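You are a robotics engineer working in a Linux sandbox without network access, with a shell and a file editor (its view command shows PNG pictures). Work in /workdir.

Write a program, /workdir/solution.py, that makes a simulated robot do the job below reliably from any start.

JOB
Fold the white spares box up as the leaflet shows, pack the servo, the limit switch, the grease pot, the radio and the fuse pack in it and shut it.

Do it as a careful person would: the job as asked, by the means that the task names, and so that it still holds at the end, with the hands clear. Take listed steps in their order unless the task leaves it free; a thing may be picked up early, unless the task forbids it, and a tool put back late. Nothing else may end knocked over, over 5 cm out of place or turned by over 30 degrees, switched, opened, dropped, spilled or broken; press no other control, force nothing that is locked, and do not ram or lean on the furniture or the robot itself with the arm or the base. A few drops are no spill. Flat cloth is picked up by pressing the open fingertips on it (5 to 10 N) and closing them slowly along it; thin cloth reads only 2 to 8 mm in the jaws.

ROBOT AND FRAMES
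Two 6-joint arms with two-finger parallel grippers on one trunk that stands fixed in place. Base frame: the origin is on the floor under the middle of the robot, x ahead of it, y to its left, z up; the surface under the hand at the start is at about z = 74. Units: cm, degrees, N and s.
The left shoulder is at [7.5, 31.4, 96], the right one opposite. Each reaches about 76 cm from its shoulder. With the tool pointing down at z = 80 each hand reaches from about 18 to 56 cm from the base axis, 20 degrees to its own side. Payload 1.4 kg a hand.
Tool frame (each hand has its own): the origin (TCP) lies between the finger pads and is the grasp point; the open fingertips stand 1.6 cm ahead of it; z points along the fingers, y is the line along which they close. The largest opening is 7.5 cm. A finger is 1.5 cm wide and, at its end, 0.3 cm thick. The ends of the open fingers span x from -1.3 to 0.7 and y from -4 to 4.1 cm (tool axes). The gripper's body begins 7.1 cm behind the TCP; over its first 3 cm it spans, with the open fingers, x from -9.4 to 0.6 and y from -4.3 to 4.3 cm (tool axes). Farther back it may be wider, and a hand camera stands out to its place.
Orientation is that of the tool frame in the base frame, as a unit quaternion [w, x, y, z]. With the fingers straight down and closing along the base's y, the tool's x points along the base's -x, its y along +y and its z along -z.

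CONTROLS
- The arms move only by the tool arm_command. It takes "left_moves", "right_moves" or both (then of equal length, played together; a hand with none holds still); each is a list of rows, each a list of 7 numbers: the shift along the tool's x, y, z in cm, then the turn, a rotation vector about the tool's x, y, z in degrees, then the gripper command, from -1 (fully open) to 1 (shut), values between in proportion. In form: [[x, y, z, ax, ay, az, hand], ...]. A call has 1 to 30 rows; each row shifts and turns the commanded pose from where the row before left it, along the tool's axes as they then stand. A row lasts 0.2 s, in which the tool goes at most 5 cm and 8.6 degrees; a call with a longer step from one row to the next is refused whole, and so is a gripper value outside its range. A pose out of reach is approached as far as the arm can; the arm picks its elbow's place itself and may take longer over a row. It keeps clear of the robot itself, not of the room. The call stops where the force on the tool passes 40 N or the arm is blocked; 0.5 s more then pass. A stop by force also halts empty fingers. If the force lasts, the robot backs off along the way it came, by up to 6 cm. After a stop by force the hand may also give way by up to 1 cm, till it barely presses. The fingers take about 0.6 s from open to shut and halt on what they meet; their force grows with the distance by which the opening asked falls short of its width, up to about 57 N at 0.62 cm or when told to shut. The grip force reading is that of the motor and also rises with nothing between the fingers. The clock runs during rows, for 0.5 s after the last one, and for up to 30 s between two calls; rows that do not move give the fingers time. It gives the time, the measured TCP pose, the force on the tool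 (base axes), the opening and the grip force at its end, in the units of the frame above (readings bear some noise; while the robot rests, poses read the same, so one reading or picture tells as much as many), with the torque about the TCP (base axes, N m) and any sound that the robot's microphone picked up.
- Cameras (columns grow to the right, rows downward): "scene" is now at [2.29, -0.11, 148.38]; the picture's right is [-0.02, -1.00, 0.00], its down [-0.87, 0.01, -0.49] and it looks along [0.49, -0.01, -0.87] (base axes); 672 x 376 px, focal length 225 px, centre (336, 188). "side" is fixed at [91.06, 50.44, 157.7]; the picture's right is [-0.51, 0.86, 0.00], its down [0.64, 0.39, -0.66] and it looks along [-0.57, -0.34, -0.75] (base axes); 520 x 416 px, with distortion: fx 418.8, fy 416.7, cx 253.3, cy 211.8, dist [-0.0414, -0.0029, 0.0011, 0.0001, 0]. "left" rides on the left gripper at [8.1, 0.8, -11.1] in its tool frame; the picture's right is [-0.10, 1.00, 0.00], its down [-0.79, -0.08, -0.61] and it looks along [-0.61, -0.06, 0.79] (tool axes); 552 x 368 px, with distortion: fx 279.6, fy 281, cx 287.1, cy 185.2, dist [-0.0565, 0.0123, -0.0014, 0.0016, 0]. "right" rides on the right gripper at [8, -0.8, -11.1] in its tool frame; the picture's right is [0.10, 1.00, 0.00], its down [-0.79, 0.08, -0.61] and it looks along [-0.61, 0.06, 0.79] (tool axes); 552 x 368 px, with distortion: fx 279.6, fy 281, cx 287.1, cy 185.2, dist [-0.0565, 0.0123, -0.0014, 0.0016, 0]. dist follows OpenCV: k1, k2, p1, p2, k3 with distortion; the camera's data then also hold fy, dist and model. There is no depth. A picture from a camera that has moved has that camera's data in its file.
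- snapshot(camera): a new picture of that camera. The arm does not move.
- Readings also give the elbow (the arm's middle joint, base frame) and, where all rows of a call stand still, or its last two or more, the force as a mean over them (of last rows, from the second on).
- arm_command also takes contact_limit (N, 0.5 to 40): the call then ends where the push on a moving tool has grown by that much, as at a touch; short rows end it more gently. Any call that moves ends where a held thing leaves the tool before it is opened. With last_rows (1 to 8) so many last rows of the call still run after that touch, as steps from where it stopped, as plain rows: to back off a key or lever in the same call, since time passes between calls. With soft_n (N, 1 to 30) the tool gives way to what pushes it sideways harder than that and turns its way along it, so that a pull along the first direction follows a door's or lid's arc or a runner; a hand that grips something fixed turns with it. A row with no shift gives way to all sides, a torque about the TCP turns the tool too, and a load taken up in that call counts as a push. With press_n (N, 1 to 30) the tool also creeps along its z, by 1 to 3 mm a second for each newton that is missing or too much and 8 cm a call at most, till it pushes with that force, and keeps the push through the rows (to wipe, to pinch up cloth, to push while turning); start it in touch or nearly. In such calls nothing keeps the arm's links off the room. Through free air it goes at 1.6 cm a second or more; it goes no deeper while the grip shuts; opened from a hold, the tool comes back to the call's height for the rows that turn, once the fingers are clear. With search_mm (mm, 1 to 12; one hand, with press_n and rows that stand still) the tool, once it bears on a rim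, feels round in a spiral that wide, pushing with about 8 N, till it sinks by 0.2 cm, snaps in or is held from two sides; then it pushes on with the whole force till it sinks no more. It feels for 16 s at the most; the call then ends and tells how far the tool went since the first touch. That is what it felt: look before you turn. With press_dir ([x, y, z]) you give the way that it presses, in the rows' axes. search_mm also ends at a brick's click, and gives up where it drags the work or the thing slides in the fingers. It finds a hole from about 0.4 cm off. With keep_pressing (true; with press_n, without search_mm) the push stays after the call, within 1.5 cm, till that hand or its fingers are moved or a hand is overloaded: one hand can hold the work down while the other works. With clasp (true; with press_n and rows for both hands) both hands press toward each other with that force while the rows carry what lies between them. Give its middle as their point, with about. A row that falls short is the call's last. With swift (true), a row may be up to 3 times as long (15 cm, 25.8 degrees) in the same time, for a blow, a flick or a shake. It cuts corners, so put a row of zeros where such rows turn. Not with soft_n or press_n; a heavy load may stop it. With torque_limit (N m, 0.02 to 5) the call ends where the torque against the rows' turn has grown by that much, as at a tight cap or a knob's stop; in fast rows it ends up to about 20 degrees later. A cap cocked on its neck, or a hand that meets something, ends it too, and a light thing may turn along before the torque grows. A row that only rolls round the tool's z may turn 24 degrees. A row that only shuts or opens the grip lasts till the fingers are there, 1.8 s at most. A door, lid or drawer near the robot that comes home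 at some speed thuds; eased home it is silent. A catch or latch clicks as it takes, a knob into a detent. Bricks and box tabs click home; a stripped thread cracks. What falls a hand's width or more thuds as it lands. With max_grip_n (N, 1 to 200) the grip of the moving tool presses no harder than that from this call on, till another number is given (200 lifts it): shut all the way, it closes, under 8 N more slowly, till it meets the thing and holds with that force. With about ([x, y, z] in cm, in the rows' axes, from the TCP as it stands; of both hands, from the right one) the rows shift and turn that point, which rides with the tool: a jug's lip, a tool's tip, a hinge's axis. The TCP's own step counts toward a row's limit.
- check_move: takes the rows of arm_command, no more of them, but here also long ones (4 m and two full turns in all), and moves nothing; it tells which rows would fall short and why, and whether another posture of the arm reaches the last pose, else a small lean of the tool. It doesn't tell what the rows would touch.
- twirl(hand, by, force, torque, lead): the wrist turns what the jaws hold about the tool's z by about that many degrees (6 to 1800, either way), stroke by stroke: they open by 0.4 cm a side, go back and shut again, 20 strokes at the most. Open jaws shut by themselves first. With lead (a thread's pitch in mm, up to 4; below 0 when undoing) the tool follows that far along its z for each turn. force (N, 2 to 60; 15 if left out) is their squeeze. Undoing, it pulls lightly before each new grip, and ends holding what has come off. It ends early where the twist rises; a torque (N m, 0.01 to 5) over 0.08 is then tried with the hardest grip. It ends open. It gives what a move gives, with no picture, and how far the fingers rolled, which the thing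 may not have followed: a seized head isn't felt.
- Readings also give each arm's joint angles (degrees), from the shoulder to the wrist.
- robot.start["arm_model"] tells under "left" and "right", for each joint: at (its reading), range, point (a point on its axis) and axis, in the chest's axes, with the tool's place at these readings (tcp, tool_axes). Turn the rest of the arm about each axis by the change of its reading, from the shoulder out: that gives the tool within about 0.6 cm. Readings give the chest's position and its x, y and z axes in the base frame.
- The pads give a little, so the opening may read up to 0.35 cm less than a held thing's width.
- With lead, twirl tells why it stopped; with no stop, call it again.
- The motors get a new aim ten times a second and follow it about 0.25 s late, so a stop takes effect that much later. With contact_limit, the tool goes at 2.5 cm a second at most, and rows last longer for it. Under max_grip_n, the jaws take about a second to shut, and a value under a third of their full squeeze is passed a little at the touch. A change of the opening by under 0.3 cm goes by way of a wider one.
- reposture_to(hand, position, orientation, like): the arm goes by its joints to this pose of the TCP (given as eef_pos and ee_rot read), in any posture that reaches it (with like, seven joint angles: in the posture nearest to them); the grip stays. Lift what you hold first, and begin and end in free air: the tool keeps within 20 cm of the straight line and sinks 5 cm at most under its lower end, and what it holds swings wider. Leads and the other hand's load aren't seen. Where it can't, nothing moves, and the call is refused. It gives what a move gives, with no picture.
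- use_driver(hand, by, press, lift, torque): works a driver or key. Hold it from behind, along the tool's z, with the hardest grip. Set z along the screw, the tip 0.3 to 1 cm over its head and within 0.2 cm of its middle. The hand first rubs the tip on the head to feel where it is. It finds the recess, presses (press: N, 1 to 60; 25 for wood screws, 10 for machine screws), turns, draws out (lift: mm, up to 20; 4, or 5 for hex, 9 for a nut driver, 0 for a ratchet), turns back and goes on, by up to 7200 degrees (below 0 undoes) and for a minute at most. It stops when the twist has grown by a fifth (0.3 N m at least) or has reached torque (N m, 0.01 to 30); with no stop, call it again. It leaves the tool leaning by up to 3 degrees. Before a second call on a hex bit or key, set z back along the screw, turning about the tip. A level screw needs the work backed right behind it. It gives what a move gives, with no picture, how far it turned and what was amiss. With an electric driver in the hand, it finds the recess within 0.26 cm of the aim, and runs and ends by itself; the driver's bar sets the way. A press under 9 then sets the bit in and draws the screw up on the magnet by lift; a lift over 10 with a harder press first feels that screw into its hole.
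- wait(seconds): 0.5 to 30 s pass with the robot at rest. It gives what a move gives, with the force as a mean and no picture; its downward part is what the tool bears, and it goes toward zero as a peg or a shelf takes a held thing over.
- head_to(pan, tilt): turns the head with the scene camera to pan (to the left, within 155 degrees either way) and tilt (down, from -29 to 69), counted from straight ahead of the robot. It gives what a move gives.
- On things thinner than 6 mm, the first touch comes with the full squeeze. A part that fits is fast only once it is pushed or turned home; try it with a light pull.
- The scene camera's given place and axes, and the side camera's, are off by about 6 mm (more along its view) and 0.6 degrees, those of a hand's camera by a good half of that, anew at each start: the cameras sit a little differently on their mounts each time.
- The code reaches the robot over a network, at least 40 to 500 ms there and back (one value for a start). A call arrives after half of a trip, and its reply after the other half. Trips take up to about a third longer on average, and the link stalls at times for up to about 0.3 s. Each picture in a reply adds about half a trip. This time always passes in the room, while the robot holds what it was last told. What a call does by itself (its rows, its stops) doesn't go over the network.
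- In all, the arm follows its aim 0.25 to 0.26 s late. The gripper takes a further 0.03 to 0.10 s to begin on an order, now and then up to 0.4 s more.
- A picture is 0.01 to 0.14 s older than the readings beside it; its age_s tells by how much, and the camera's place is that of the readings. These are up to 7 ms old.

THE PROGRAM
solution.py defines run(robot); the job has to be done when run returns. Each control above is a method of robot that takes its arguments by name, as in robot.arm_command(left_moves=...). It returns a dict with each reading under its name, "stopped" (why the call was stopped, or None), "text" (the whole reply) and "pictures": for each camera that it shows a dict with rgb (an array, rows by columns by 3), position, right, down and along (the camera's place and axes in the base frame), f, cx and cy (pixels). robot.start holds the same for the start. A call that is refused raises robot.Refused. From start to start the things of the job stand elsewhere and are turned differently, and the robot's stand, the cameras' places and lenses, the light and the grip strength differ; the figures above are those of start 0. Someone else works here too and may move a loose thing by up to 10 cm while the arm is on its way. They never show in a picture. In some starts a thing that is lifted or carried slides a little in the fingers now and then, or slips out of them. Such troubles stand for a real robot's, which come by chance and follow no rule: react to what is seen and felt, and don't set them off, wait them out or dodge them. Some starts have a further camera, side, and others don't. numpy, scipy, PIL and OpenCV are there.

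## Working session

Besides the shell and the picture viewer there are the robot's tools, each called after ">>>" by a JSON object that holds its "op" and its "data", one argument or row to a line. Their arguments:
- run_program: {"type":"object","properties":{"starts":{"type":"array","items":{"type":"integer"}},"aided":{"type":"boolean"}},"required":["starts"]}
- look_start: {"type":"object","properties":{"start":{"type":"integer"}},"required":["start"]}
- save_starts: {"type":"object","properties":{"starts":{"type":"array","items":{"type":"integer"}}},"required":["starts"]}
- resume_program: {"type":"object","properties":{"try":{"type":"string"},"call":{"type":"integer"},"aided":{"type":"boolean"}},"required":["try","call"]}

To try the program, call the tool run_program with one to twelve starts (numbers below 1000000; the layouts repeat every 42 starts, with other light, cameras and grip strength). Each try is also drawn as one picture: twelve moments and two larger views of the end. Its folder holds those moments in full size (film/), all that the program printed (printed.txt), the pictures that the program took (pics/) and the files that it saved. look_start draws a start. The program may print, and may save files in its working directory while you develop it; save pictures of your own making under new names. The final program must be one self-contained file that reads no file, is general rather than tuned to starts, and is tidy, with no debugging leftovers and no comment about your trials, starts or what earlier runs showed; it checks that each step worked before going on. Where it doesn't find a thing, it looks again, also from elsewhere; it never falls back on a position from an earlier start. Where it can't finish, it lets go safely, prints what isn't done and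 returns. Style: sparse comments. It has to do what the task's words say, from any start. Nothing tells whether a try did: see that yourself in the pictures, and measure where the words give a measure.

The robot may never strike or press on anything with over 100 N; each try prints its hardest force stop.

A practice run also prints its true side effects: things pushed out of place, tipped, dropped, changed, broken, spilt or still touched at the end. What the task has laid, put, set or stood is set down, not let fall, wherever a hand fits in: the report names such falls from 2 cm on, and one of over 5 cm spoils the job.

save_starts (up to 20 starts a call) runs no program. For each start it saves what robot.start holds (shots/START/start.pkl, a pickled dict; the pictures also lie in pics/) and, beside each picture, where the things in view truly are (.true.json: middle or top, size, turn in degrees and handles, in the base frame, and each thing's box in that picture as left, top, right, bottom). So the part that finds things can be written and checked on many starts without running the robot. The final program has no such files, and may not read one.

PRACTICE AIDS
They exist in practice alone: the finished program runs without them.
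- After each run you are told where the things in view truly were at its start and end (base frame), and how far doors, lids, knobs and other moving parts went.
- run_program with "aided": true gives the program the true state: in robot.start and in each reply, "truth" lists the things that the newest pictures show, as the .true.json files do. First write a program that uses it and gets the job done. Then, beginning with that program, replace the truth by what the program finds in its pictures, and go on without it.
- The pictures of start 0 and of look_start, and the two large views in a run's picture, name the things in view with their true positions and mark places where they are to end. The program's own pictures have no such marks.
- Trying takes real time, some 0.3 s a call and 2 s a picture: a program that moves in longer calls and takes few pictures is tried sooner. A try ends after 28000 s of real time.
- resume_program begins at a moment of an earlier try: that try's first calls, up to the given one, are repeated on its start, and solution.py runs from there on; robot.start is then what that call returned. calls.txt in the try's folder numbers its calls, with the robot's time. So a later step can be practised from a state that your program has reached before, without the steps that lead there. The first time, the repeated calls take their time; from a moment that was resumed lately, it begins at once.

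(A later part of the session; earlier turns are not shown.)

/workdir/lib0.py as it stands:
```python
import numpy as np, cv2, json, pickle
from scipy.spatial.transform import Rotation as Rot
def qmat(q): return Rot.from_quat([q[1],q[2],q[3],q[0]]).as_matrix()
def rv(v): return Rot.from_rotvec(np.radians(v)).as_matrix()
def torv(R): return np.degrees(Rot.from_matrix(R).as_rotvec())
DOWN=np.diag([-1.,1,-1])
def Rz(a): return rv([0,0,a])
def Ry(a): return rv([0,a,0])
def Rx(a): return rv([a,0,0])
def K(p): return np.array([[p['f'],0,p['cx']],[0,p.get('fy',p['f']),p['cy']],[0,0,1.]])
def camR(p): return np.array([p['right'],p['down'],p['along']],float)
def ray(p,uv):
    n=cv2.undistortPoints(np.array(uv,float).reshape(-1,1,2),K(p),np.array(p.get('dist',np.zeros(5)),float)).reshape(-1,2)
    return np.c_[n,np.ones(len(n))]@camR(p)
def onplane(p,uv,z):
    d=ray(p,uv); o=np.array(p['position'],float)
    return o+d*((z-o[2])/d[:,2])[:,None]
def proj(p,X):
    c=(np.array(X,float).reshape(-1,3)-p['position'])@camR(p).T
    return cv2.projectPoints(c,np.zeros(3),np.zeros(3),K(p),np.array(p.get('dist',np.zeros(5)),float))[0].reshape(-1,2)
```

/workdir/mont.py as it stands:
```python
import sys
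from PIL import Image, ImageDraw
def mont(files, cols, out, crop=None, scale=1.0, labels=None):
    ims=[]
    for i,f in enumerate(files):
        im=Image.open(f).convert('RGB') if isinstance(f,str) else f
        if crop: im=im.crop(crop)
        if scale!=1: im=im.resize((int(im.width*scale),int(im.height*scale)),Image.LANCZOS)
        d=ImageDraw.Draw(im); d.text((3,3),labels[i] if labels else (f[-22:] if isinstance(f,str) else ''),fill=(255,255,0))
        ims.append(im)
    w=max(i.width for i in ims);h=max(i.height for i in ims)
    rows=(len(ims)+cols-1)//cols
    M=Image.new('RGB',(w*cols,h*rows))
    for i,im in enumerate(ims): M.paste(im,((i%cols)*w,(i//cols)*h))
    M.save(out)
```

View /workdir/v/a.png

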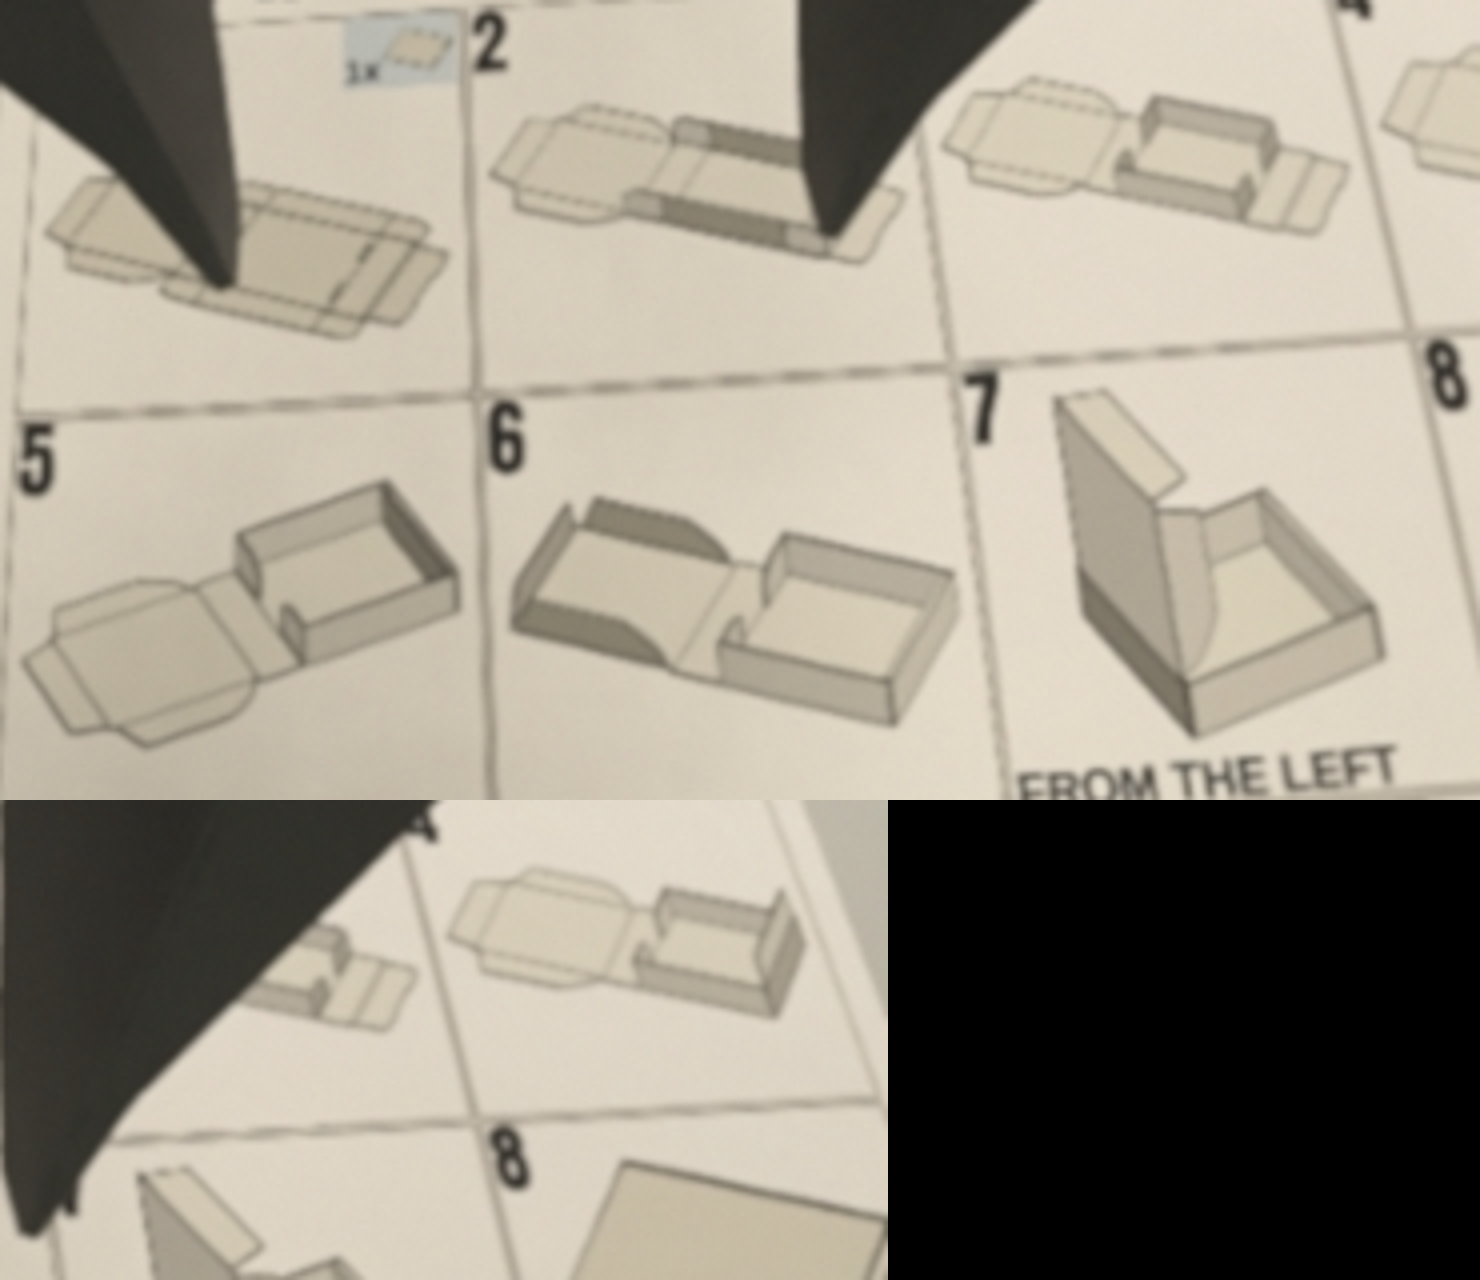

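View /workdir/v/b.png

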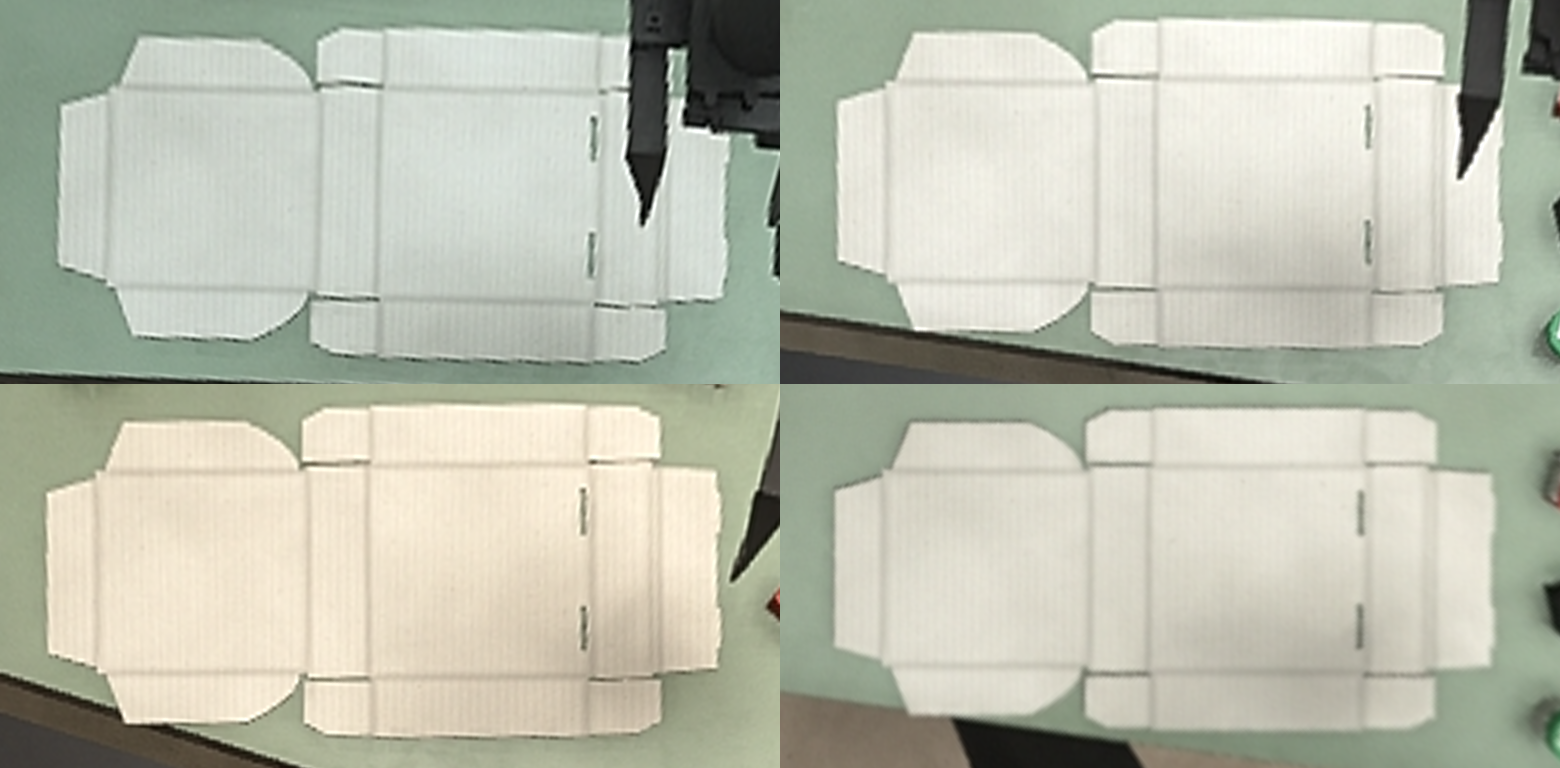

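```bash
cd /workdir; python3 -c "
from mont import *
mont([f'shots/{i}/pics/000_scene.png' for i in range(30,42)],3,'v/a.png',crop=(60,20,612,300),labels=[str(i) for i in range(30,42)])
"
cat >> lib0.py <<'E'
import glob
def truth(i):
    T={}
    for f in glob.glob(f'/workdir/shots/{i}/pics/*.true.json'):
        for t in json.load(open(f))['things']: T[t['name']]=t
    return T
def start(i): return pickle.load(open(f'/workdir/shots/{i}/start.pkl','rb'))
E
python3 - <<'E'
from lib0 import *
for i in range(42):
    T=truth(i);b=T['white spares box']; s=start(i)
    pb=T.get('parts board',{})
    if i>=30: print(i,b['centre'],b['yaw'],[ (n[:5],T[n]['centre'][:2],T[n]['yaw']) if n in T else None for n in ['servo','limit switch','grease pot','radio','fuse pack']])
for i in range(42):
    T=truth(i);b=T['white spares box']; s=start(i)
    pb=T.get('parts board',{})
    print(i,b['centre'][:2],b['yaw'],pb.get('centre'),pb.get('yaw'),s['head pan, tilt'],s['pictures']['scene']['f'],s['pictures']['left']['f'],s['pictures']['left']['rgb'].shape[:2],s['pictures']['scene']['position'])
E
```

```text
30 [33.3, 9.5, 74.1] 13.0 [('servo', [31.9, -19.7], 158.0), ('limit', [51.8, -20.8], 26.0), ('greas', [53.2, -7.2], 119.0), ('radio', [35.9, 48.1], 132.0), ('fuse ', [52.1, 43.6], -73.0)]
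31 [46.7, 15.4, 74.1] 36.0 [('servo', [48.2, -12.5], -33.0), ('limit', [68.6, -13.4], -123.0), ('greas', [37.8, -15.9], 88.0), ('radio', [41.1, 61.8], 59.0), ('fuse ', [53.6, 49.7], -144.0)]
32 [43.2, 2.1, 74.1] -26.0 [('servo', [34.7, -21.1], -95.0), ('limit', [31.5, -29.3], 76.0), ('greas', [55.5, -20.0], -63.0), ('radio', [39.4, 42.3], -151.0), ('fuse ', [41.8, 55.9], -66.0)]
33 [50.3, 18.9, 74.1] -179.0 [('servo', [44.4, -21.8], 23.0), ('limit', [53.3, -21.8], 143.0), ('greas', [63.9, -18.4], -21.0), ('radio', [59.9, 51.3], -21.0), ('fuse ', [68.7, 41.5], -70.0)]
34 [49.1, -8.2, 74.1] 11.0 [('servo', [72.7, -32.9], 20.0), ('limit', [59.5, -32.3], -137.0), ('greas', [44.5, -32.1], 157.0), ('radio', [55.5, 36.5], 19.0), ('fuse ', [64.6, 32.7], 8.0)]
35 [45.3, 12.4, 74.1] -17.0 [('servo', [34.2, -10.8], 172.0), ('limit', [38.2, -17.8], 168.0), ('greas', [55.9, -12.8], 138.0), ('radio', [35.9, 57.4], 2.0), ('fuse ', [64.0, 52.0], -67.0)]
36 [42.5, -4.6, 74.1] 11.0 [('servo', [27.3, -31.6], 106.0), ('limit', [34.2, -28.8], 90.0), ('greas', [43.1, -33.7], -27.0), ('radio', [42.3, 41.0], 167.0), ('fuse ', [28.7, 39.0], -39.0)]
37 [44.1, 0.3, 74.1] -19.0 [('servo', [37.1, -26.3], -127.0), ('limit', [56.6, -25.7], -39.0), ('greas', [44.3, -26.3], 7.0), ('radio', [55.5, 50.1], 139.0), ('fuse ', [42.0, 45.3], 14.0)]
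38 [38.5, -2.0, 74.1] -4.0 [('servo', [38.6, -31.0], -164.0), ('limit', [25.2, -35.0], -56.0), ('greas', [62.5, -28.8], 14.0), ('radio', [52.1, 38.6], 127.0), ('fuse ', [28.7, 44.6], 136.0)]
39 [45.5, 4.5, 74.1] -20.0 [('servo', [49.1, -23.4], 117.0), ('limit', [40.7, -19.0], 152.0), ('greas', [73.3, -16.0], 152.0), ('radio', [56.4, 45.4], -35.0), ('fuse ', [37.8, 50.0], 30.0)]
40 [46.3, 2.7, 74.1] -15.0 [('servo', [63.8, -17.4], 58.0), ('limit', [53.3, -22.6], 147.0), ('greas', [61.1, -24.5], -91.0), ('radio', [41.1, 50.8], -4.0), ('fuse ', [55.9, 47.5], -172.0)]
41 [36.2, 3.7, 74.1] 10.0 [('servo', [62.3, -8.1], -85.0), ('limit', [29.5, -20.5], -20.0), ('greas', [54.7, -17.2], 35.0), ('radio', [43.7, 55.4], 155.0), ('fuse ', [30.9, 48.0], -161.0)]
0 [38.1, 9.9] 18.0 [38.5, -46.5, 75.0] -90.0 [-1.0, 60.6] 225.4 279.6 (368, 552) [ 2.2900e+00 -1.1000e-01  1.4838e+02]
1 [41.6, 3.8] -12.0 None None [12.8, 64.0] 247.0 279.6 (368, 552) [  1.69   1.43 147.98]
2 [50.6, 4.2] 2.0 None None [17.6, 65.5] 244.6 279.6 (368, 552) [  1.36   1.89 147.82]
3 [43.2, -3.5] -15.0 [43.5, -56.5, 75.0] -90.0 [12.3, 68.8] 235.1 279.6 (368, 552) [  1.07   1.23 147.48]
4 [45.6, 11.8] -12.0 [48.5, -41.5, 75.0] -90.0 [23.2, 52.1] 308.6 279.6 (368, 552) [  2.62   3.1  149.47]
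5 [39.0, -6.8] -17.0 None None [6.6, 54.7] 287.7 279.6 (368, 552) [  2.93   0.87 149.12]
6 [48.0, -5.0] 1.0 None None [-5.2, 54.6] 294.7 279.6 (368, 552) [  2.95  -0.68 149.13]
7 [46.0, 3.2] 23.0 None None [13.1, 56.9] 306.5 279.6 (368, 552) [  2.54   1.66 148.84]
8 [38.2, -1.4] 8.0 None None [5.6, 63.2] 295.5 279.6 (368, 552) [  1.92   0.63 148.07]
9 [49.1, 7.4] 33.0 None None [21.8, 60.1] 267.8 279.6 (368, 552) [  1.85   2.57 148.44]
10 [43.2, 4.8] 14.0 None None [9.3, 61.2] 304.1 279.6 (368, 552) [  2.12   1.11 148.31]
11 [50.7, 5.8] 16.0 [53.5, -41.5, 75.0] -90.0 [16.1, 54.8] 234.3 279.6 (368, 552) [  2.68   2.09 149.11]
12 [49.3, -11.6] -6.0 None None [12.1, 49.5] 263.6 279.6 (368, 552) [  3.34   1.7  149.83]
13 [41.7, 1.5] 18.0 None None [15.9, 64.2] 302.3 279.6 (368, 552) [  1.58   1.76 147.96]
14 [44.1, 0.1] 29.0 None None [16.2, 60.6] 278.1 279.6 (368, 552) [  2.01   1.91 148.38]
15 [53.1, 5.9] 12.0 [48.5, -46.5, 75.0] -90.0 [18.2, 64.2] 237.3 279.6 (368, 552) [  1.51   2.01 147.96]
16 [46.1, -13.5] -5.0 [43.5, -61.5, 75.0] -90.0 [-7.8, 50.7] 240.0 279.6 (368, 552) [  3.33  -1.1  149.67]
17 [36.1, 8.0] 25.0 [38.5, -46.5, 75.0] -90.0 [19.6, 61.9] 254.6 279.6 (368, 552) [  1.73   2.26 148.22]
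18 [49.5, 0.2] 2.0 None None [13.3, 61.0] 248.4 279.6 (368, 552) [  2.05   1.57 148.33]
19 [47.0, 9.5] -1.0 None None [28.2, 64.4] 273.6 279.6 (368, 552) [  1.04   3.03 147.93]
20 [41.8, -7.2] 32.0 None None [20.1, 68.8] 236.2 279.6 (368, 552) [  0.85   2.   147.47]
21 [40.6, 2.6] 9.0 None None [19.7, 62.6] 298.3 279.6 (368, 552) [  1.64   2.23 148.14]
22 [37.8, 5.2] -4.0 None None [16.1, 64.0] 247.5 279.6 (368, 552) [  1.59   1.79 147.98]
23 [46.5, 1.9] 17.0 None None [19.7, 64.1] 234.9 279.6 (368, 552) [  1.46   2.17 147.97]
24 [46.1, 6.3] -25.0 [43.5, -46.5, 75.0] -90.0 [4.3, 50.7] 233.6 279.6 (368, 552) [  3.38   0.6  149.66]
25 [36.0, 10.3] -14.0 None None [11.2, 61.2] 224.2 279.6 (368, 552) [  2.08   1.32 148.31]
26 [43.1, -4.0] -7.0 None None [-13.4, 68.8] 240.2 279.6 (368, 552) [  1.05  -1.35 147.47]
27 [46.0, 4.6] -11.0 [48.5, -46.5, 75.0] -90.0 [13.9, 65.1] 297.2 279.6 (368, 552) [  1.52   1.51 147.85]
28 [40.4, -4.4] -10.0 [43.5, -51.5, 75.0] -90.0 [1.2, 60.3] 262.3 279.6 (368, 552) [2.3200e+00 1.4000e-01 1.4841e+02]
29 [40.8, 9.0] 15.0 None None [19.3, 64.5] 261.1 279.6 (368, 552) [  1.42   2.11 147.92]
30 [33.3, 9.5] 13.0 [33.5, -46.5, 75.0] -90.0 [4.5, 68.8] 294.7 279.6 (368, 552) [  1.19   0.45 147.47]
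31 [46.7, 15.4] 36.0 [48.5, -41.5, 75.0] -90.0 [35.7, 56.3] 263.6 279.6 (368, 552) [  1.59   4.46 148.56]
32 [43.2, 2.1] -26.0 None None [8.2, 62.2] 303.8 279.6 (368, 552) [  2.02   0.95 148.19]
33 [50.3, 18.9] -179.0 [48.5, -46.5, 75.0] -90.0 [6.0, 55.2] 311.0 279.6 (368, 552) [  2.88   0.78 149.06]
34 [49.1, -8.2] 11.0 None None [0.4, 55.2] 296.4 279.6 (368, 552) [2.9200e+00 5.0000e-02 1.4905e+02]
35 [45.3, 12.4] -17.0 None None [14.5, 55.7] 224.7 279.6 (368, 552) [  2.63   1.87 148.99]
36 [42.5, -4.6] 11.0 None None [6.9, 64.7] 312.8 279.6 (368, 552) [  1.72   0.76 147.9 ]
37 [44.1, 0.3] -19.0 None None [27.6, 54.3] 243.4 279.6 (368, 552) [  2.16   3.54 149.18]
38 [38.5, -2.0] -4.0 [38.5, -56.5, 75.0] -90.0 [16.4, 66.7] 275.8 279.6 (368, 552) [  1.24   1.72 147.69]
39 [45.5, 4.5] -20.0 None None [0.1, 56.1] 254.0 279.6 (368, 552) [2.8300e+00 2.0000e-02 1.4894e+02]
40 [46.3, 2.7] -15.0 [43.5, -46.5, 75.0] -90.0 [10.6, 48.1] 240.5 279.6 (368, 552) [  3.53   1.52 150.04]
41 [36.2, 3.7] 10.0 [38.5, -41.5, 75.0] -90.0 [11.6, 68.8] 260.1 279.6 (368, 552) [  1.09   1.17 147.47]
```

View /workdir/v/a.png

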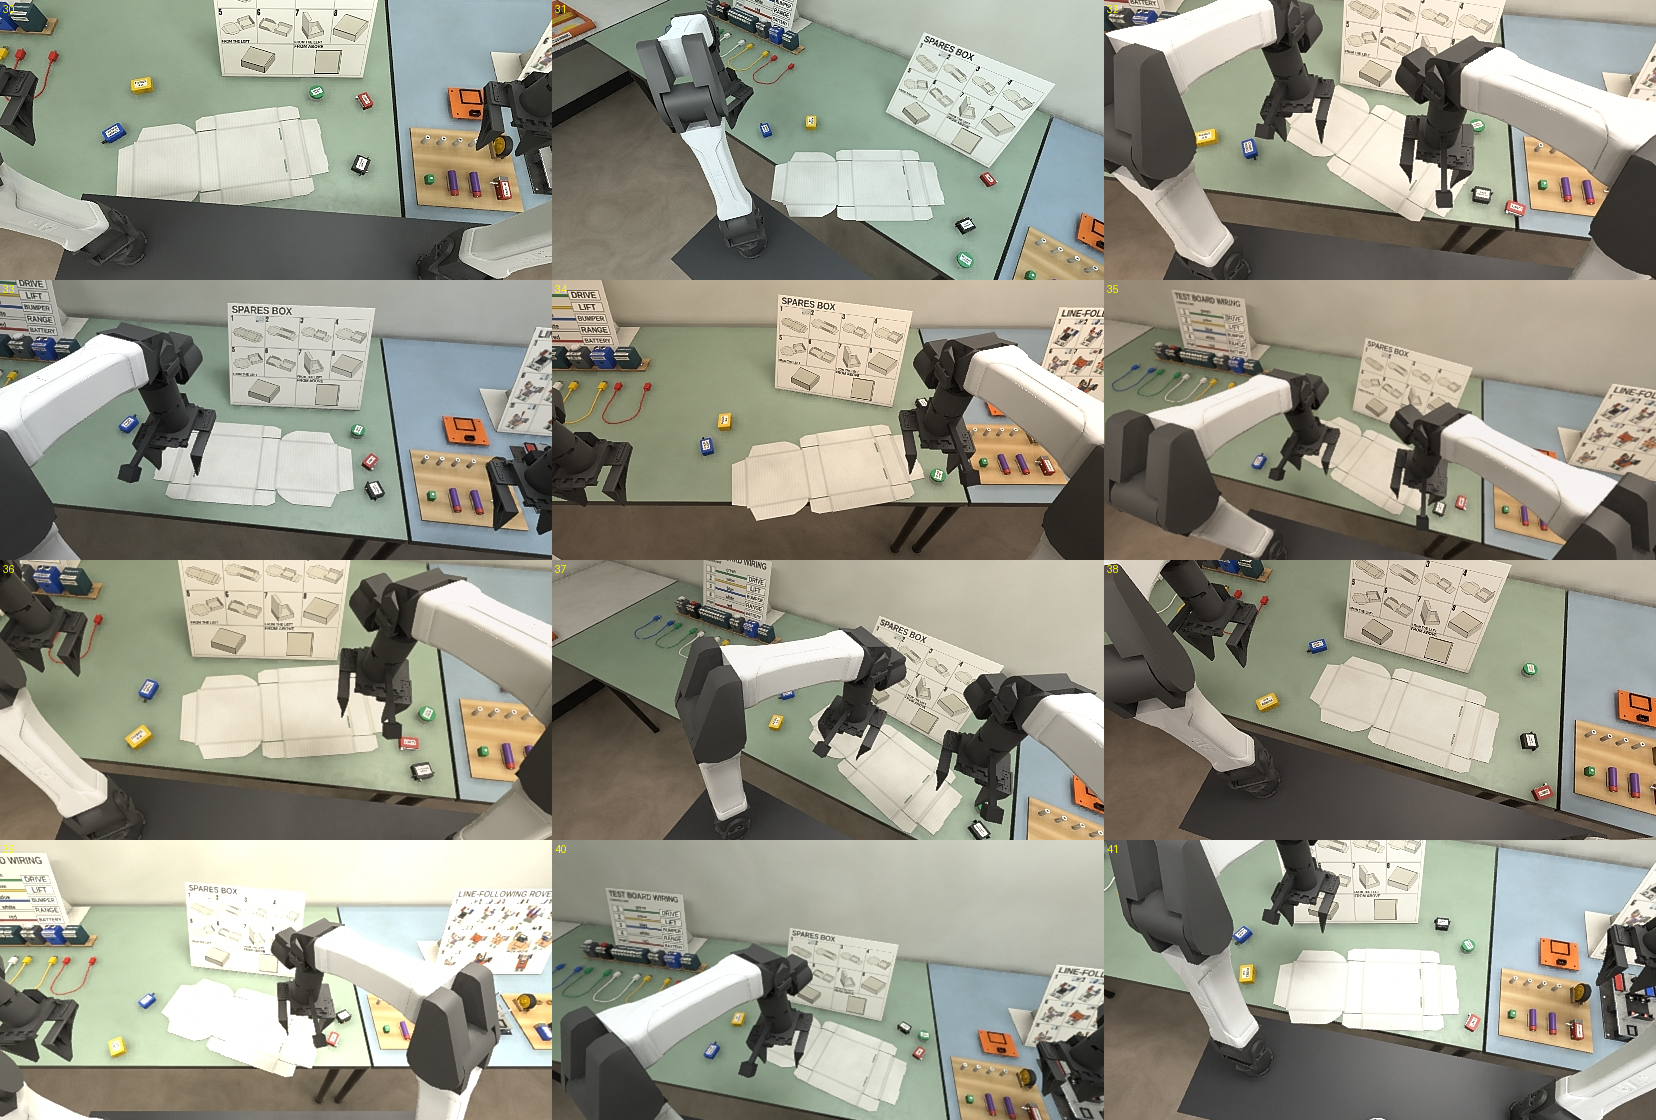

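```bash
mkdir -p /workdir/src /workdir/exp; cd /workdir; cat > src/base.py <<'E'
import numpy as np
import cv2
from scipy.spatial.transform import Rotation
from scipy.optimize import least_squares
from scipy import ndimage

HANDS = ('left', 'right')
DOWN = np.diag([-1.0, 1.0, -1.0])


def vec(*a):
    return np.array(a, float)


def unit(v):
    return np.asarray(v, float) / np.linalg.norm(v)


def rot(v):
    """Matrix of a rotation vector in degrees."""
    return cv2.Rodrigues(np.radians(np.asarray(v, float)))[0]


def unrot(R):
    return np.degrees(Rotation.from_matrix(R).as_rotvec())


def quat_matrix(q):
    return Rotation.from_quat([q[1], q[2], q[3], q[0]]).as_matrix()


def pose(R=None, p=(0, 0, 0)):
    T = np.eye(4)
    if R is not None:
        T[:3, :3] = R
    T[:3, 3] = p
    return T


def inv(T):
    return pose(T[:3, :3].T, -T[:3, :3].T @ T[:3, 3])


def apply(T, X):
    return np.asarray(X, float) @ T[:3, :3].T + T[:3, 3]


def turn_about(point, v):
    R = rot(v)
    return pose(R, np.asarray(point, float) - R @ point)


def blend(A, B, s):
    return pose(A[:3, :3] @ rot(s * unrot(A[:3, :3].T @ B[:3, :3])), A[:3, 3] + s * (B[:3, 3] - A[:3, 3]))


class Chain:
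    """Kinematics of one arm, from the model that the robot gives."""

    def __init__(self, model, chest):
        self.used = [i for i, a in enumerate(model['axis']) if np.linalg.norm(a) > 0.5]
        self.at = np.array(model['at'])[self.used]
        self.lo, self.hi = np.array(model['range'])[self.used].T
        self.points = apply(chest, np.array(model['point'])[self.used])
        self.axes = np.array([chest[:3, :3] @ unit(model['axis'][i]) for i in self.used])
        R = Rotation.from_matrix(np.array(model['tool_axes']).T).as_matrix()
        self.tool = chest @ pose(R, model['tcp'])

    def forward(self, q):
        T, points, axes = np.eye(4), [], []
        for p, a, d in zip(self.points, self.axes, q - self.at):
            points.append(apply(T, p))
            axes.append(T[:3, :3] @ a)
            T = T @ turn_about(p, a * d)
        T = T @ self.tool
        points, axes = np.array(points), np.array(axes)
        return T, np.vstack([np.cross(axes, T[:3, 3] - points).T, axes.T]), points

    def inverse(self, goal, q, steps=40):
        """Joint angles near q for the goal, and the miss in cm."""
        q = np.array(q, float)
        w = vec(1, 1, 1, 15, 15, 15)
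        for _ in range(steps):
            T, J, _ = self.forward(q)
            e = w * np.r_[goal[:3, 3] - T[:3, 3], cv2.Rodrigues(goal[:3, :3] @ T[:3, :3].T)[0].ravel()]
            if np.linalg.norm(e) < 0.01:
                break
            J = J * w[:, None]
            d = np.degrees(np.linalg.solve(J.T @ J + 0.5 * np.eye(6), J.T @ e))
            q = np.clip(q + d * min(1, 25 / (np.abs(d).max() + 1e-9)), self.lo, self.hi)
        return q, np.linalg.norm(e)


class Picture:
    def __init__(self, data):
        self.rgb = np.asarray(data['rgb'])
        self.K = np.array([[data['f'], 0, data['cx']], [0, data.get('fy', data['f']), data['cy']], [0, 0, 1.0]])
        self.dist = np.array(data.get('dist', np.zeros(5)), float)
        R = Rotation.from_matrix(np.array([data['right'], data['down'], data['along']]).T).as_matrix()
        self.T = pose(R, data['position'])

    def pixels(self, C):
        """Pixels of points in the camera's frame."""
        z = np.maximum(C[..., 2], 0.5)
        x, y = C[..., 0] / z, C[..., 1] / z
        k1, k2, p1, p2 = self.dist[:4]
        r = np.minimum(x * x + y * y, 2.5)
        g = 1 + r * (k1 + k2 * r)
        u = x * g + 2 * p1 * x * y + p2 * (r + 2 * x * x)
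        v = y * g + 2 * p2 * x * y + p1 * (r + 2 * y * y)
        return np.stack([self.K[0, 0] * u + self.K[0, 2], self.K[1, 1] * v + self.K[1, 2]], -1)

    def project(self, X, T=None):
        return self.pixels(apply(inv(self.T if T is None else T), X))

    def rays(self, uv):
        n = cv2.undistortPoints(np.array(uv, float).reshape(-1, 1, 2), self.K, self.dist).reshape(-1, 2)
        return np.c_[n, np.ones(len(n))]

    def on_plane(self, uv, z, T=None):
        T = self.T if T is None else T
        d = self.rays(uv) @ T[:3, :3].T
        return T[:3, 3] + d * ((z - T[2, 3]) / np.minimum(d[:, 2], -1e-3))[:, None]
E
cat > exp/e1.py <<'E'
import json,time,pickle
def run(robot):
    st=robot.start
    def rd(r,h): return pose(quat_matrix(r[h+'_ee_rot']),r[h+'_eef_pos'])
    cmd={h:rd(st,h) for h in HANDS}
    log=[]
    def go(h,T,g=-1,step=3,extra=0,**kw):
        A=cmd[h]
        n=int(max(np.linalg.norm(T[:3,3]-A[:3,3])/step,np.linalg.norm(unrot(A[:3,:3].T@T[:3,:3]))/7))+1
        rows=[];P=A
        for i in range(n):
            Q=blend(A,T,(i+1)/n); D=inv(P)@Q; P=Q
            rows.append([float(x) for x in (*D[:3,3],*unrot(D[:3,:3]),g)])
        rows+=[[0,0,0,0,0,0,g]]*extra
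        r=robot.arm_command(**{h+'_moves':rows},**kw)
        cmd[h]=T; M=rd(r,h)
        print(h,np.round(T[:3,3],1),'err',np.round(M[:3,3]-T[:3,3],2),np.round(unrot(M[:3,:3]@T[:3,:3].T),1),r[h+'_wrist_force'],r[h+'_width'],r['stopped'],r['time'])
        log.append((h,T,{k:v for k,v in r.items() if k not in('pictures','truth')}))
        return r
    def snap(c,tag):
        r=robot.snapshot(camera=c); pickle.dump(r,open(tag+'.pkl','wb')); return r
    L,R='left','right'
    go(L,pose(DOWN,[36,46,85]))
    for i in range(3): go(L,cmd[L])
    for i in range(6): go(L,pose(DOWN,cmd[L][:3,3]+[0.2,0,0]))
    for i in range(6): go(L,pose(DOWN,cmd[L][:3,3]-[0.2,0,0]))
    go(L,pose(DOWN,[40,46,79]),g=1,extra=4)
    for z in [77,76.5,76,75.5,75,74.5,74,73.5,73,72.5,72]: go(L,pose(DOWN,[40,46,z]),g=1,extra=2)
    for i in range(3): r=go(L,cmd[L],g=1,extra=2)
    print(r['text'])
    for z in [73,74,75,76,77,80]: go(L,pose(DOWN,[40,46,z]),g=1,extra=2)
    r=go(L,pose(DOWN,[40,46,74]),g=1,contact_limit=5); print(r['text'])
    cmd[L]=rd(r,L)
    go(L,cmd[L],g=1)
    go(L,pose(DOWN,[40,46,85]),g=-1)
    k=0
    for p,yaw,tilt in [([38,36,88],18,0),([42,34,84],-30,10),([36,24,88],-40,0),([44,20,86],-40,10),([42,10,90],-40,0),([36,8,86],-40,5),([40,0,86],-45,0),([45,3,84],-45,-10)]:
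        go(L,pose(rot([0,0,yaw])@rot([0,tilt,0])@DOWN,p)); snap(L,f'L{k}');k+=1
    go(L,pose(DOWN,[30,45,90]))
    k=0
    for p,yaw,tilt in [([38,-16,88],45,0),([42,-6,84],60,0),([34,-6,84],60,0),([40,2,88],60,0),([36,10,88],60,0),([36,10,82],100,0)]:
        go(R,pose(rot([0,0,yaw])@rot([0,tilt,0])@DOWN,p)); snap(R,f'R{k}');k+=1
    # the hands look at each other
    go(R,pose(rot([0,0,90])@rot([0,-45,0])@DOWN,[36,-4,90]))
    k=0
    for yaw,g in [(0,-1),(0,1),(-90,1),(-90,-1),(-135,0)]:
        go(L,pose(rot([0,0,yaw])@DOWN,[36,12,84]),g=g,extra=3); snap(R,f'F{k}');snap(L,f'G{k}');k+=1
    pickle.dump(log,open('log.pkl','wb'))
E
cat > b <<'E'
#!/bin/bash
cd /workdir; out=""; for f in "$@"; do out="$out $f"; done; cat $out > solution.py; python3 -m py_compile solution.py
E
chmod +x b; ./b src/base.py exp/e1.py
```

```text
(no output)
```

>>> {"op": "run_program", "data": {
  "starts": [0]
}}

```text
start 0: the program ran to its end; ended at 86 s after 85 calls; force stops 1, the hardest at 43 N; side effects: none; picture: runs/005_start0/film.png
truly, at the start (base frame, cm): white spares box middle [38.1, 9.9, 74.1], turned 18.0 degrees; servo middle [26.2, -19.6, 75.0], turned 72.0 degrees; white spares box inside top [38.1, 10.1, 74.3], turned 18.0 degrees; limit switch middle [40.3, -20.5, 74.9], turned 91.0 degrees; grease pot middle [49.9, -22.8, 75.2], turned -59.0 degrees; radio middle [55.7, 29.5, 75.0], turned -58.0 degrees; fuse pack middle [47.1, 51.4, 75.1], turned 119.0 degrees; battery cell middle [33.5, -42.5, 75.7], turned -90.0 degrees; white spares box lid flap middle [27.8, 41.7, 74.1], turned to 0.0 degrees (shut 90.0, open 0.0); battery cell middle [33.5, -48.0, 75.7], turned -90.0 degrees; line sensor middle [34.0, -36.5, 75.8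], turned -90.0 degrees; gear motor middle [33.0, -54.5, 75.9], turned -90.0 degrees; parts board middle [38.5, -46.5, 75.0], turned -90.0 degrees; long spacer middle [45.0, -44.8, 76.3], turned -90.0 degrees; long spacer middle [45.0, -40.6, 76.3], turned -90.0 degrees; long spacer middle [45.0, -49.0, 76.3], turned -90.0 degrees
truly, at the end (base frame, cm): white spares box middle [38.1, 9.9, 74.1], turned 18.0 degrees; servo middle [26.2, -19.6, 75.0], turned 72.0 degrees; white spares box inside top [38.1, 10.1, 74.3], turned 18.0 degrees; limit switch middle [40.3, -20.5, 74.9], turned 91.0 degrees; grease pot middle [49.9, -22.8, 75.2], turned -59.0 degrees; radio middle [55.7, 29.5, 75.0], turned -58.0 degrees; fuse pack middle [47.1, 51.4, 75.1], turned 119.0 degrees; white spares box back wall middle [34.5, 21.0, 74.1], turned to -0.0 degrees (shut 90.0, open 0.0); white spares box left side middle [27.6, 6.5, 74.1], turned to 0.0 degrees (shut 90.0, open 0.0); white spares box right side middle [48.7, 13.4, 74.1], turned to 0.0 degrees (shut 90.0, open 0.0); white spares box left back ear middle [24.0, 17.5, 74.1], turned to 0.0 degrees (shut 90.0, open 0.0); white spares box inner wall middle [43.5, -6.4, 74.1], turned to 0.0 degrees (shut 90.0, open 0.0); white spares box right back ear middle [45.1, 24.4, 74.1], turned to 0.0 degrees (shut 90.0, open 0.0); white spares box wall top middle [42.6, -3.8, 74.1], turned to -0.0 degrees (shut 90.0, open 0.0); white spares box front wall middle [41.7, -1.1, 74.1], turned to -0.0 degrees (shut 90.0, open 0.0); white spares box left front ear middle [31.2, -4.7, 74.1], turned to -0.0 degrees (shut 90.0, open 0.0)
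truly, parts that move: white spares box lid flap turns from 90 (shut) to 0 (open) degrees: 0 at the start, 0 to 0 on the way, 0 at the end; white spares box right lid wing turns from 90 (shut) to 0 (open) degrees: 0 at the start, 0 to 0 on the way, 0 at the end; white spares box lid turns from 90 (shut) to 0 (open) degrees: 0 at the start, 0 to 0 on the way, 0 at the end; white spares box left lid wing turns from 90 (shut) to 0 (open) degrees: 0 at the start, 0 to 0 on the way, 0 at the end; white spares box right back ear turns from 90 (shut) to 0 (open) degrees: 0 at the start, 0 to 0 on the way, 0 at the end; white spares box back wall turns from 90 (shut) to 0 (open) degrees: -0 at the start, -0 to -0 on the way, -0 at the end; white spares box right side turns from 90 (shut) to 0 (open) degrees: 0 at the start, 0 to 0 on the way, 0 at the end; white spares box left back ear turns from 90 (shut) to 0 (open) degrees: 0 at the start, 0 to 0 on the way, 0 at the end
 -0.02]
right_width: 7.5
right_gripper_force: 0.2
right_joint angles: [-25.9, 5.4, 0.0, 94.1, 80.5, 90.3, -25.4]
right_elbow: [10.1, -31.97, 122.08]
left joints allow a turn about the tool's z of: [90.0, -140.0]
chest position: [0.0, -0.01, 96.0]
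chest axes: [[1.0, 0.0, 0.0], [0.0, 1.0, 0.0], [0.0, 0.0, 1.0]]
head pan, tilt: [-1.0, 60.6]
stops so far: 1, the hardest at 43 N
left [39.5 45.9 76.8] err [ 0.04  0.03 -0.02] [ 0.1 -0.1 -0. ] [0.5, -0.5, 2.9] 0.0 None 42.3
left [40. 46. 85.] err [ 0.29  0.21 -0.59] [ 0.6 -0.6  0.1] [0.2, -0.3, -2.5] 7.49 None 43.5
left [38. 36. 88.] err [ 0.18  0.19 -0.42] [ 0.1  0.  -1.7] [5.9, 1.5, -0.8] 7.49 None 44.8
left [42. 34. 84.] err [ 0.14 -0.23 -0.29] [-0.4 -0.9  1.4] [-7.8, -0.4, 0.9] 7.49 None 47.1
left [36. 24. 88.] err [-0.11  0.3  -0.37] [ 0.8  0.6 -0.4] [4.8, 0.1, 0.0] 7.49 None 48.8
left [44. 20. 86.] err [ 0.64 -0.21 -0.4 ] [-1.4 -1.8 -0.3] [-5.6, 2.0, 0.9] 7.49 None 50.2
left [42. 10. 90.] err [-0.19  0.34 -0.53] [ 0.9  0.7 -0.9] [1.7, -0.6, -2.6] 7.49 None 51.7
left [36.  8. 86.] err [-0.34  0.24 -0.41] [ 0.7  1.  -0.9] [6.2, -4.7, -1.4] 7.49 None 53.0
left [40.  0. 86.] err [ 0.38 -0.31 -0.22] [-0.8 -1.4 -0.2] [-6.3, 5.6, -0.2] 7.49 None 54.2
left [45.  3. 84.] err [-0.52  0.53 -0.46] [1.5 1.  0.9] [7.9, -5.9, -0.9] 7.49 None 55.5
left [30. 45. 90.] err [ 0.17 -0.11 -0.22] [ 0.2 -0.7  0.7] [-4.0, -2.9, -0.6] 7.49 None 59.3
right [ 38. -16.  88.] err [-0.13 -0.05  0.05] [ 0.1  0.1 -0.7] [-6.2, -2.8, -0.1] 7.5 None 62.1
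right [42. -6. 84.] err [0.25 0.31 0.04] [ 0.8 -0.7 -0.9] [-6.5, -3.3, -0.3] 7.5 None 63.6
right [34. -6. 84.] err [-0.26 -0.29 -0.09] [-0.6  1.3  0.9] [4.4, 5.1, -1.9] 7.5 None 64.8
right [40.  2. 88.] err [ 0.93  0.88 -0.34] [ 2.5 -2.1  0.6] [-5.3, -6.5, -2.6] 7.5 None 66.6
right [36. 10. 88.] err [ 4.96 -7.09 -0.29] [ 2.5 -2.1  0.6] [-4.4, -4.5, -3.7] 7.5 None 67.5
right [36. 10. 82.] err [ 3.57 -8.39 -0.24] [-0.4  0.9 -1.6] [7.9, 9.3, -1.3] 7.5 None 69.3
right [36. -4. 90.] err [ 3.95 -8.55 -0.53] [-2.   0.5 -1. ] [5.8, 0.6, -1.6] 7.5 None 71.4
left [36. 12. 84.] err [-0.03 -0.09 -0.24] [-0.3 -0.1 -0.5] [-6.3, 4.0, 0.9] 7.49 None 75.0
left [36. 12. 84.] err [-0.01 -0.1  -0.24] [-0.3 -0.2 -0.2] [-2.4, 1.0, 1.3] 0.01 None 76.9
left [36. 12. 84.] err [-0.18  0.03 -0.47] [0.2 0.3 0.5] [5.1, -2.5, -2.2] 0.01 None 80.9
left [36. 12. 84.] err [-0.13  0.06 -0.45] [0.2 0.3 0.4] [2.0, -1.7, -2.3] 7.51 None 83.0
left [36. 12. 84.] err [-0.06  0.09 -0.44] [0.3 0.4 0.5] [4.7, -3.6, -0.6] 3.8 None 85.8
```

```bash
cd /workdir; grep -v "^right_\|^chest\|^head\|^left_" runs/005_start0/printed.txt | head -48; python3 -c "
from mont import *
import pickle
ims=[];lab=[]
for t in ['L0','L2','L4','L6','R1','R4','F0','F1','F2','F3','G1','G3']:
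    r=pickle.load(open(f'runs/005_start0/{t}.pkl','rb')); ims.append(Image.fromarray(list(r['pictures'].values())[0]['rgb']).rotate(180));lab.append(t)
mont(ims,3,'v/a.png',labels=lab)
"
```

```text
left [36. 46. 85.] err [-0.22  0.03  0.23] [-0.1  0.3 -0.8] [-1.2, 0.4, 2.1] 7.49 None 1.8
left [36. 46. 85.] err [-0.03  0.06  0.16] [ 0.   0.  -0.5] [-1.2, -0.6, 3.0] 7.49 None 2.5
left [36. 46. 85.] err [-0.03  0.06  0.15] [ 0.   0.  -0.5] [-1.5, -1.3, 2.7] 7.49 None 3.3
left [36. 46. 85.] err [-0.03  0.06  0.15] [ 0.   0.  -0.5] [-1.3, -1.0, 1.6] 7.49 None 4.1
left [36.2 46.  85. ] err [-0.02  0.03  0.1 ] [ 0.   0.  -0.5] [-6.2, -2.6, -0.4] 7.49 None 4.8
left [36.4 46.  85. ] err [-0.03  0.09  0.06] [ 0.1 -0.1 -0.3] [-6.8, -3.0, 0.4] 7.49 None 5.6
left [36.6 46.  85. ] err [-0.    0.1   0.03] [ 0.1 -0.2 -0.3] [-6.9, -2.3, 0.1] 7.49 None 6.4
left [36.8 46.  85. ] err [0.12 0.09 0.08] [ 0.2 -0.5 -0.2] [-5.7, -2.8, -0.2] 7.49 None 7.1
left [37. 46. 85.] err [0.05 0.1  0.03] [ 0.2 -0.3 -0.2] [-6.5, -2.2, -0.4] 7.49 None 7.9
left [37.2 46.  85. ] err [0.08 0.13 0.03] [ 0.2 -0.3 -0.2] [-7.2, -2.2, -0.2] 7.49 None 8.7
left [37. 46. 85.] err [0.23 0.15 0.05] [ 0.2 -0.3 -0.1] [2.9, 1.5, 0.6] 7.49 None 9.4
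left [36.8 46.  85. ] err [ 0.06  0.08 -0.14] [-0.1  0.2  0. ] [6.8, 3.0, 0.0] 7.49 None 10.2
left [36.6 46.  85. ] err [-0.11 -0.02 -0.17] [-0.2  0.5  0. ] [6.7, 3.2, -0.7] 7.49 None 11.0
left [36.4 46.  85. ] err [-0.11 -0.07 -0.08] [-0.2  0.5  0.1] [7.5, 2.4, -1.1] 7.49 None 11.7
left [36.2 46.  85. ] err [-0.13 -0.09 -0.07] [-0.2  0.5  0.2] [6.2, 2.6, -0.6] 7.49 None 12.5
left [36. 46. 85.] err [-0.09 -0.11 -0.1 ] [-0.2  0.5  0.3] [6.1, 2.0, -0.9] 7.49 None 13.3
left [40. 46. 79.] err [-0.24 -0.17  0.05] [ 0.   0.  -0.5] [-7.0, -1.6, 2.0] 0.0 None 15.2
left [40. 46. 77.] err [-0.1  -0.08  0.13] [ 0.1 -0.2 -0.3] [-2.0, -0.8, 3.0] 0.0 None 16.4
left [40.  46.  76.5] err [-0.1  -0.05  0.17] [ 0.  -0.1 -0.3] [-5.6, -1.5, 1.6] 0.0 None 17.6
left [40. 46. 76.] err [-0.02 -0.01  0.2 ] [ 0.1 -0.2 -0.3] [-0.7, -0.1, 2.1] 0.0 None 18.7
left [40.  46.  75.5] err [0.02 0.02 0.18] [ 0.1 -0.3 -0.3] [-0.9, 0.6, 3.1] 0.0 None 19.9
left [40. 46. 75.] err [-0.01  0.02  0.43] [ 0.1 -0.2 -0.3] [-2.7, -1.9, 9.5] 0.0 None 21.1
left [40.  46.  74.5] err [-0.05  0.04  0.83] [ 0.1  0.  -0.2] [-2.1, -2.8, 17.0] 0.0 None 22.2
left [40. 46. 74.] err [-0.09  0.01  1.22] [ 0.   0.3 -0.2] [1.0, 0.2, 25.6] 0.0 None 23.4
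left [40.  46.  73.5] err [-0.33 -0.08  1.47] [ 0.   1.  -0.2] [1.1, -0.5, 28.8] 0.0 None 24.6
left [40. 46. 73.] err [-0.49 -0.11  1.66] [ 0.   1.5 -0.1] [0.6, -0.4, 32.4] 0.0 None 25.8
left [40.  46.  72.5] err [-0.54 -0.11  2.06] [ 0.   1.7 -0.1] [-1.0, -2.3, 39.5] 0.0 None 26.9
left [40. 46. 72.] err [-0.14  0.04  3.31] [0.3 0.9 0. ] [2.1, -1.3, 17.2] 0.0 stopped in row 2 (left hand): the force on the tool passed its limit at 43 N (the readings are from after the stop); the commanded pose is now the measured one 27.8
left [40. 46. 72.] err [-0.15  0.04  3.32] [0.3 0.9 0. ] [0.8, -1.1, 17.4] 0.0 None 29.0
left [40. 46. 72.] err [-0.15  0.04  3.32] [0.3 0.9 0. ] [2.7, -0.9, 17.0] 0.0 None 30.1
left [40. 46. 72.] err [-0.15  0.04  3.32] [0.3 0.9 0. ] [1.6, -0.5, 17.6] 0.0 None 31.3
time: 31.3
left joints allow a turn about the tool's z of: [90.0, -140.0]
stops so far: 1, the hardest at 43 N
left [40. 46. 73.] err [-0.13  0.03  2.57] [0.3 1.  0. ] [1.3, -0.3, 1.4] 0.0 None 32.5
left [40. 46. 74.] err [-0.54 -0.16  2.29] [-0.1  1.8  0. ] [1.9, 1.3, -3.4] 0.0 None 33.7
left [40. 46. 75.] err [-0.5  -0.14  2.27] [-0.1  1.9  0. ] [1.5, 0.4, -5.1] 0.0 None 34.9
left [40. 46. 76.] err [-0.46 -0.19  2.32] [-0.1  1.9 -0.1] [2.5, 0.3, -3.1] 0.0 None 36.0
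left [40. 46. 77.] err [-0.44 -0.16  2.31] [-0.1  1.9 -0.1] [0.4, 0.7, -3.9] 0.0 None 37.2
left [40. 46. 80.] err [-0.34 -0.1   2.31] [-0.1  1.8 -0.1] [-1.0, -0.8, -3.2] 0.0 None 38.6
left [40. 46. 74.] err [-0.53 -0.12  2.8 ] [-0.1  1.8  0. ] [0.2, -0.4, 2.8] 0.0 None 41.5
time: 41.5
left joints allow a turn about the tool's z of: [90.0, -140.0]
stops so far: 1, the hardest at 43 N
left [39.5 45.9 76.8] err [ 0.04  0.03 -0.02] [ 0.1 -0.1 -0. ] [0.5, -0.5, 2.9] 0.0 None 42.3
left [40. 46. 85.] err [ 0.29  0.21 -0.59] [ 0.6 -0.6  0.1] [0.2, -0.3, -2.5] 7.49 None 43.5
left [38. 36. 88.] err [ 0.18  0.19 -0.42] [ 0.1  0.  -1.7] [5.9, 1.5, -0.8] 7.49 None 44.8
left [42. 34. 84.] err [ 0.14 -0.23 -0.29] [-0.4 -0.9  1.4] [-7.8, -0.4, 0.9] 7.49 None 47.1
```

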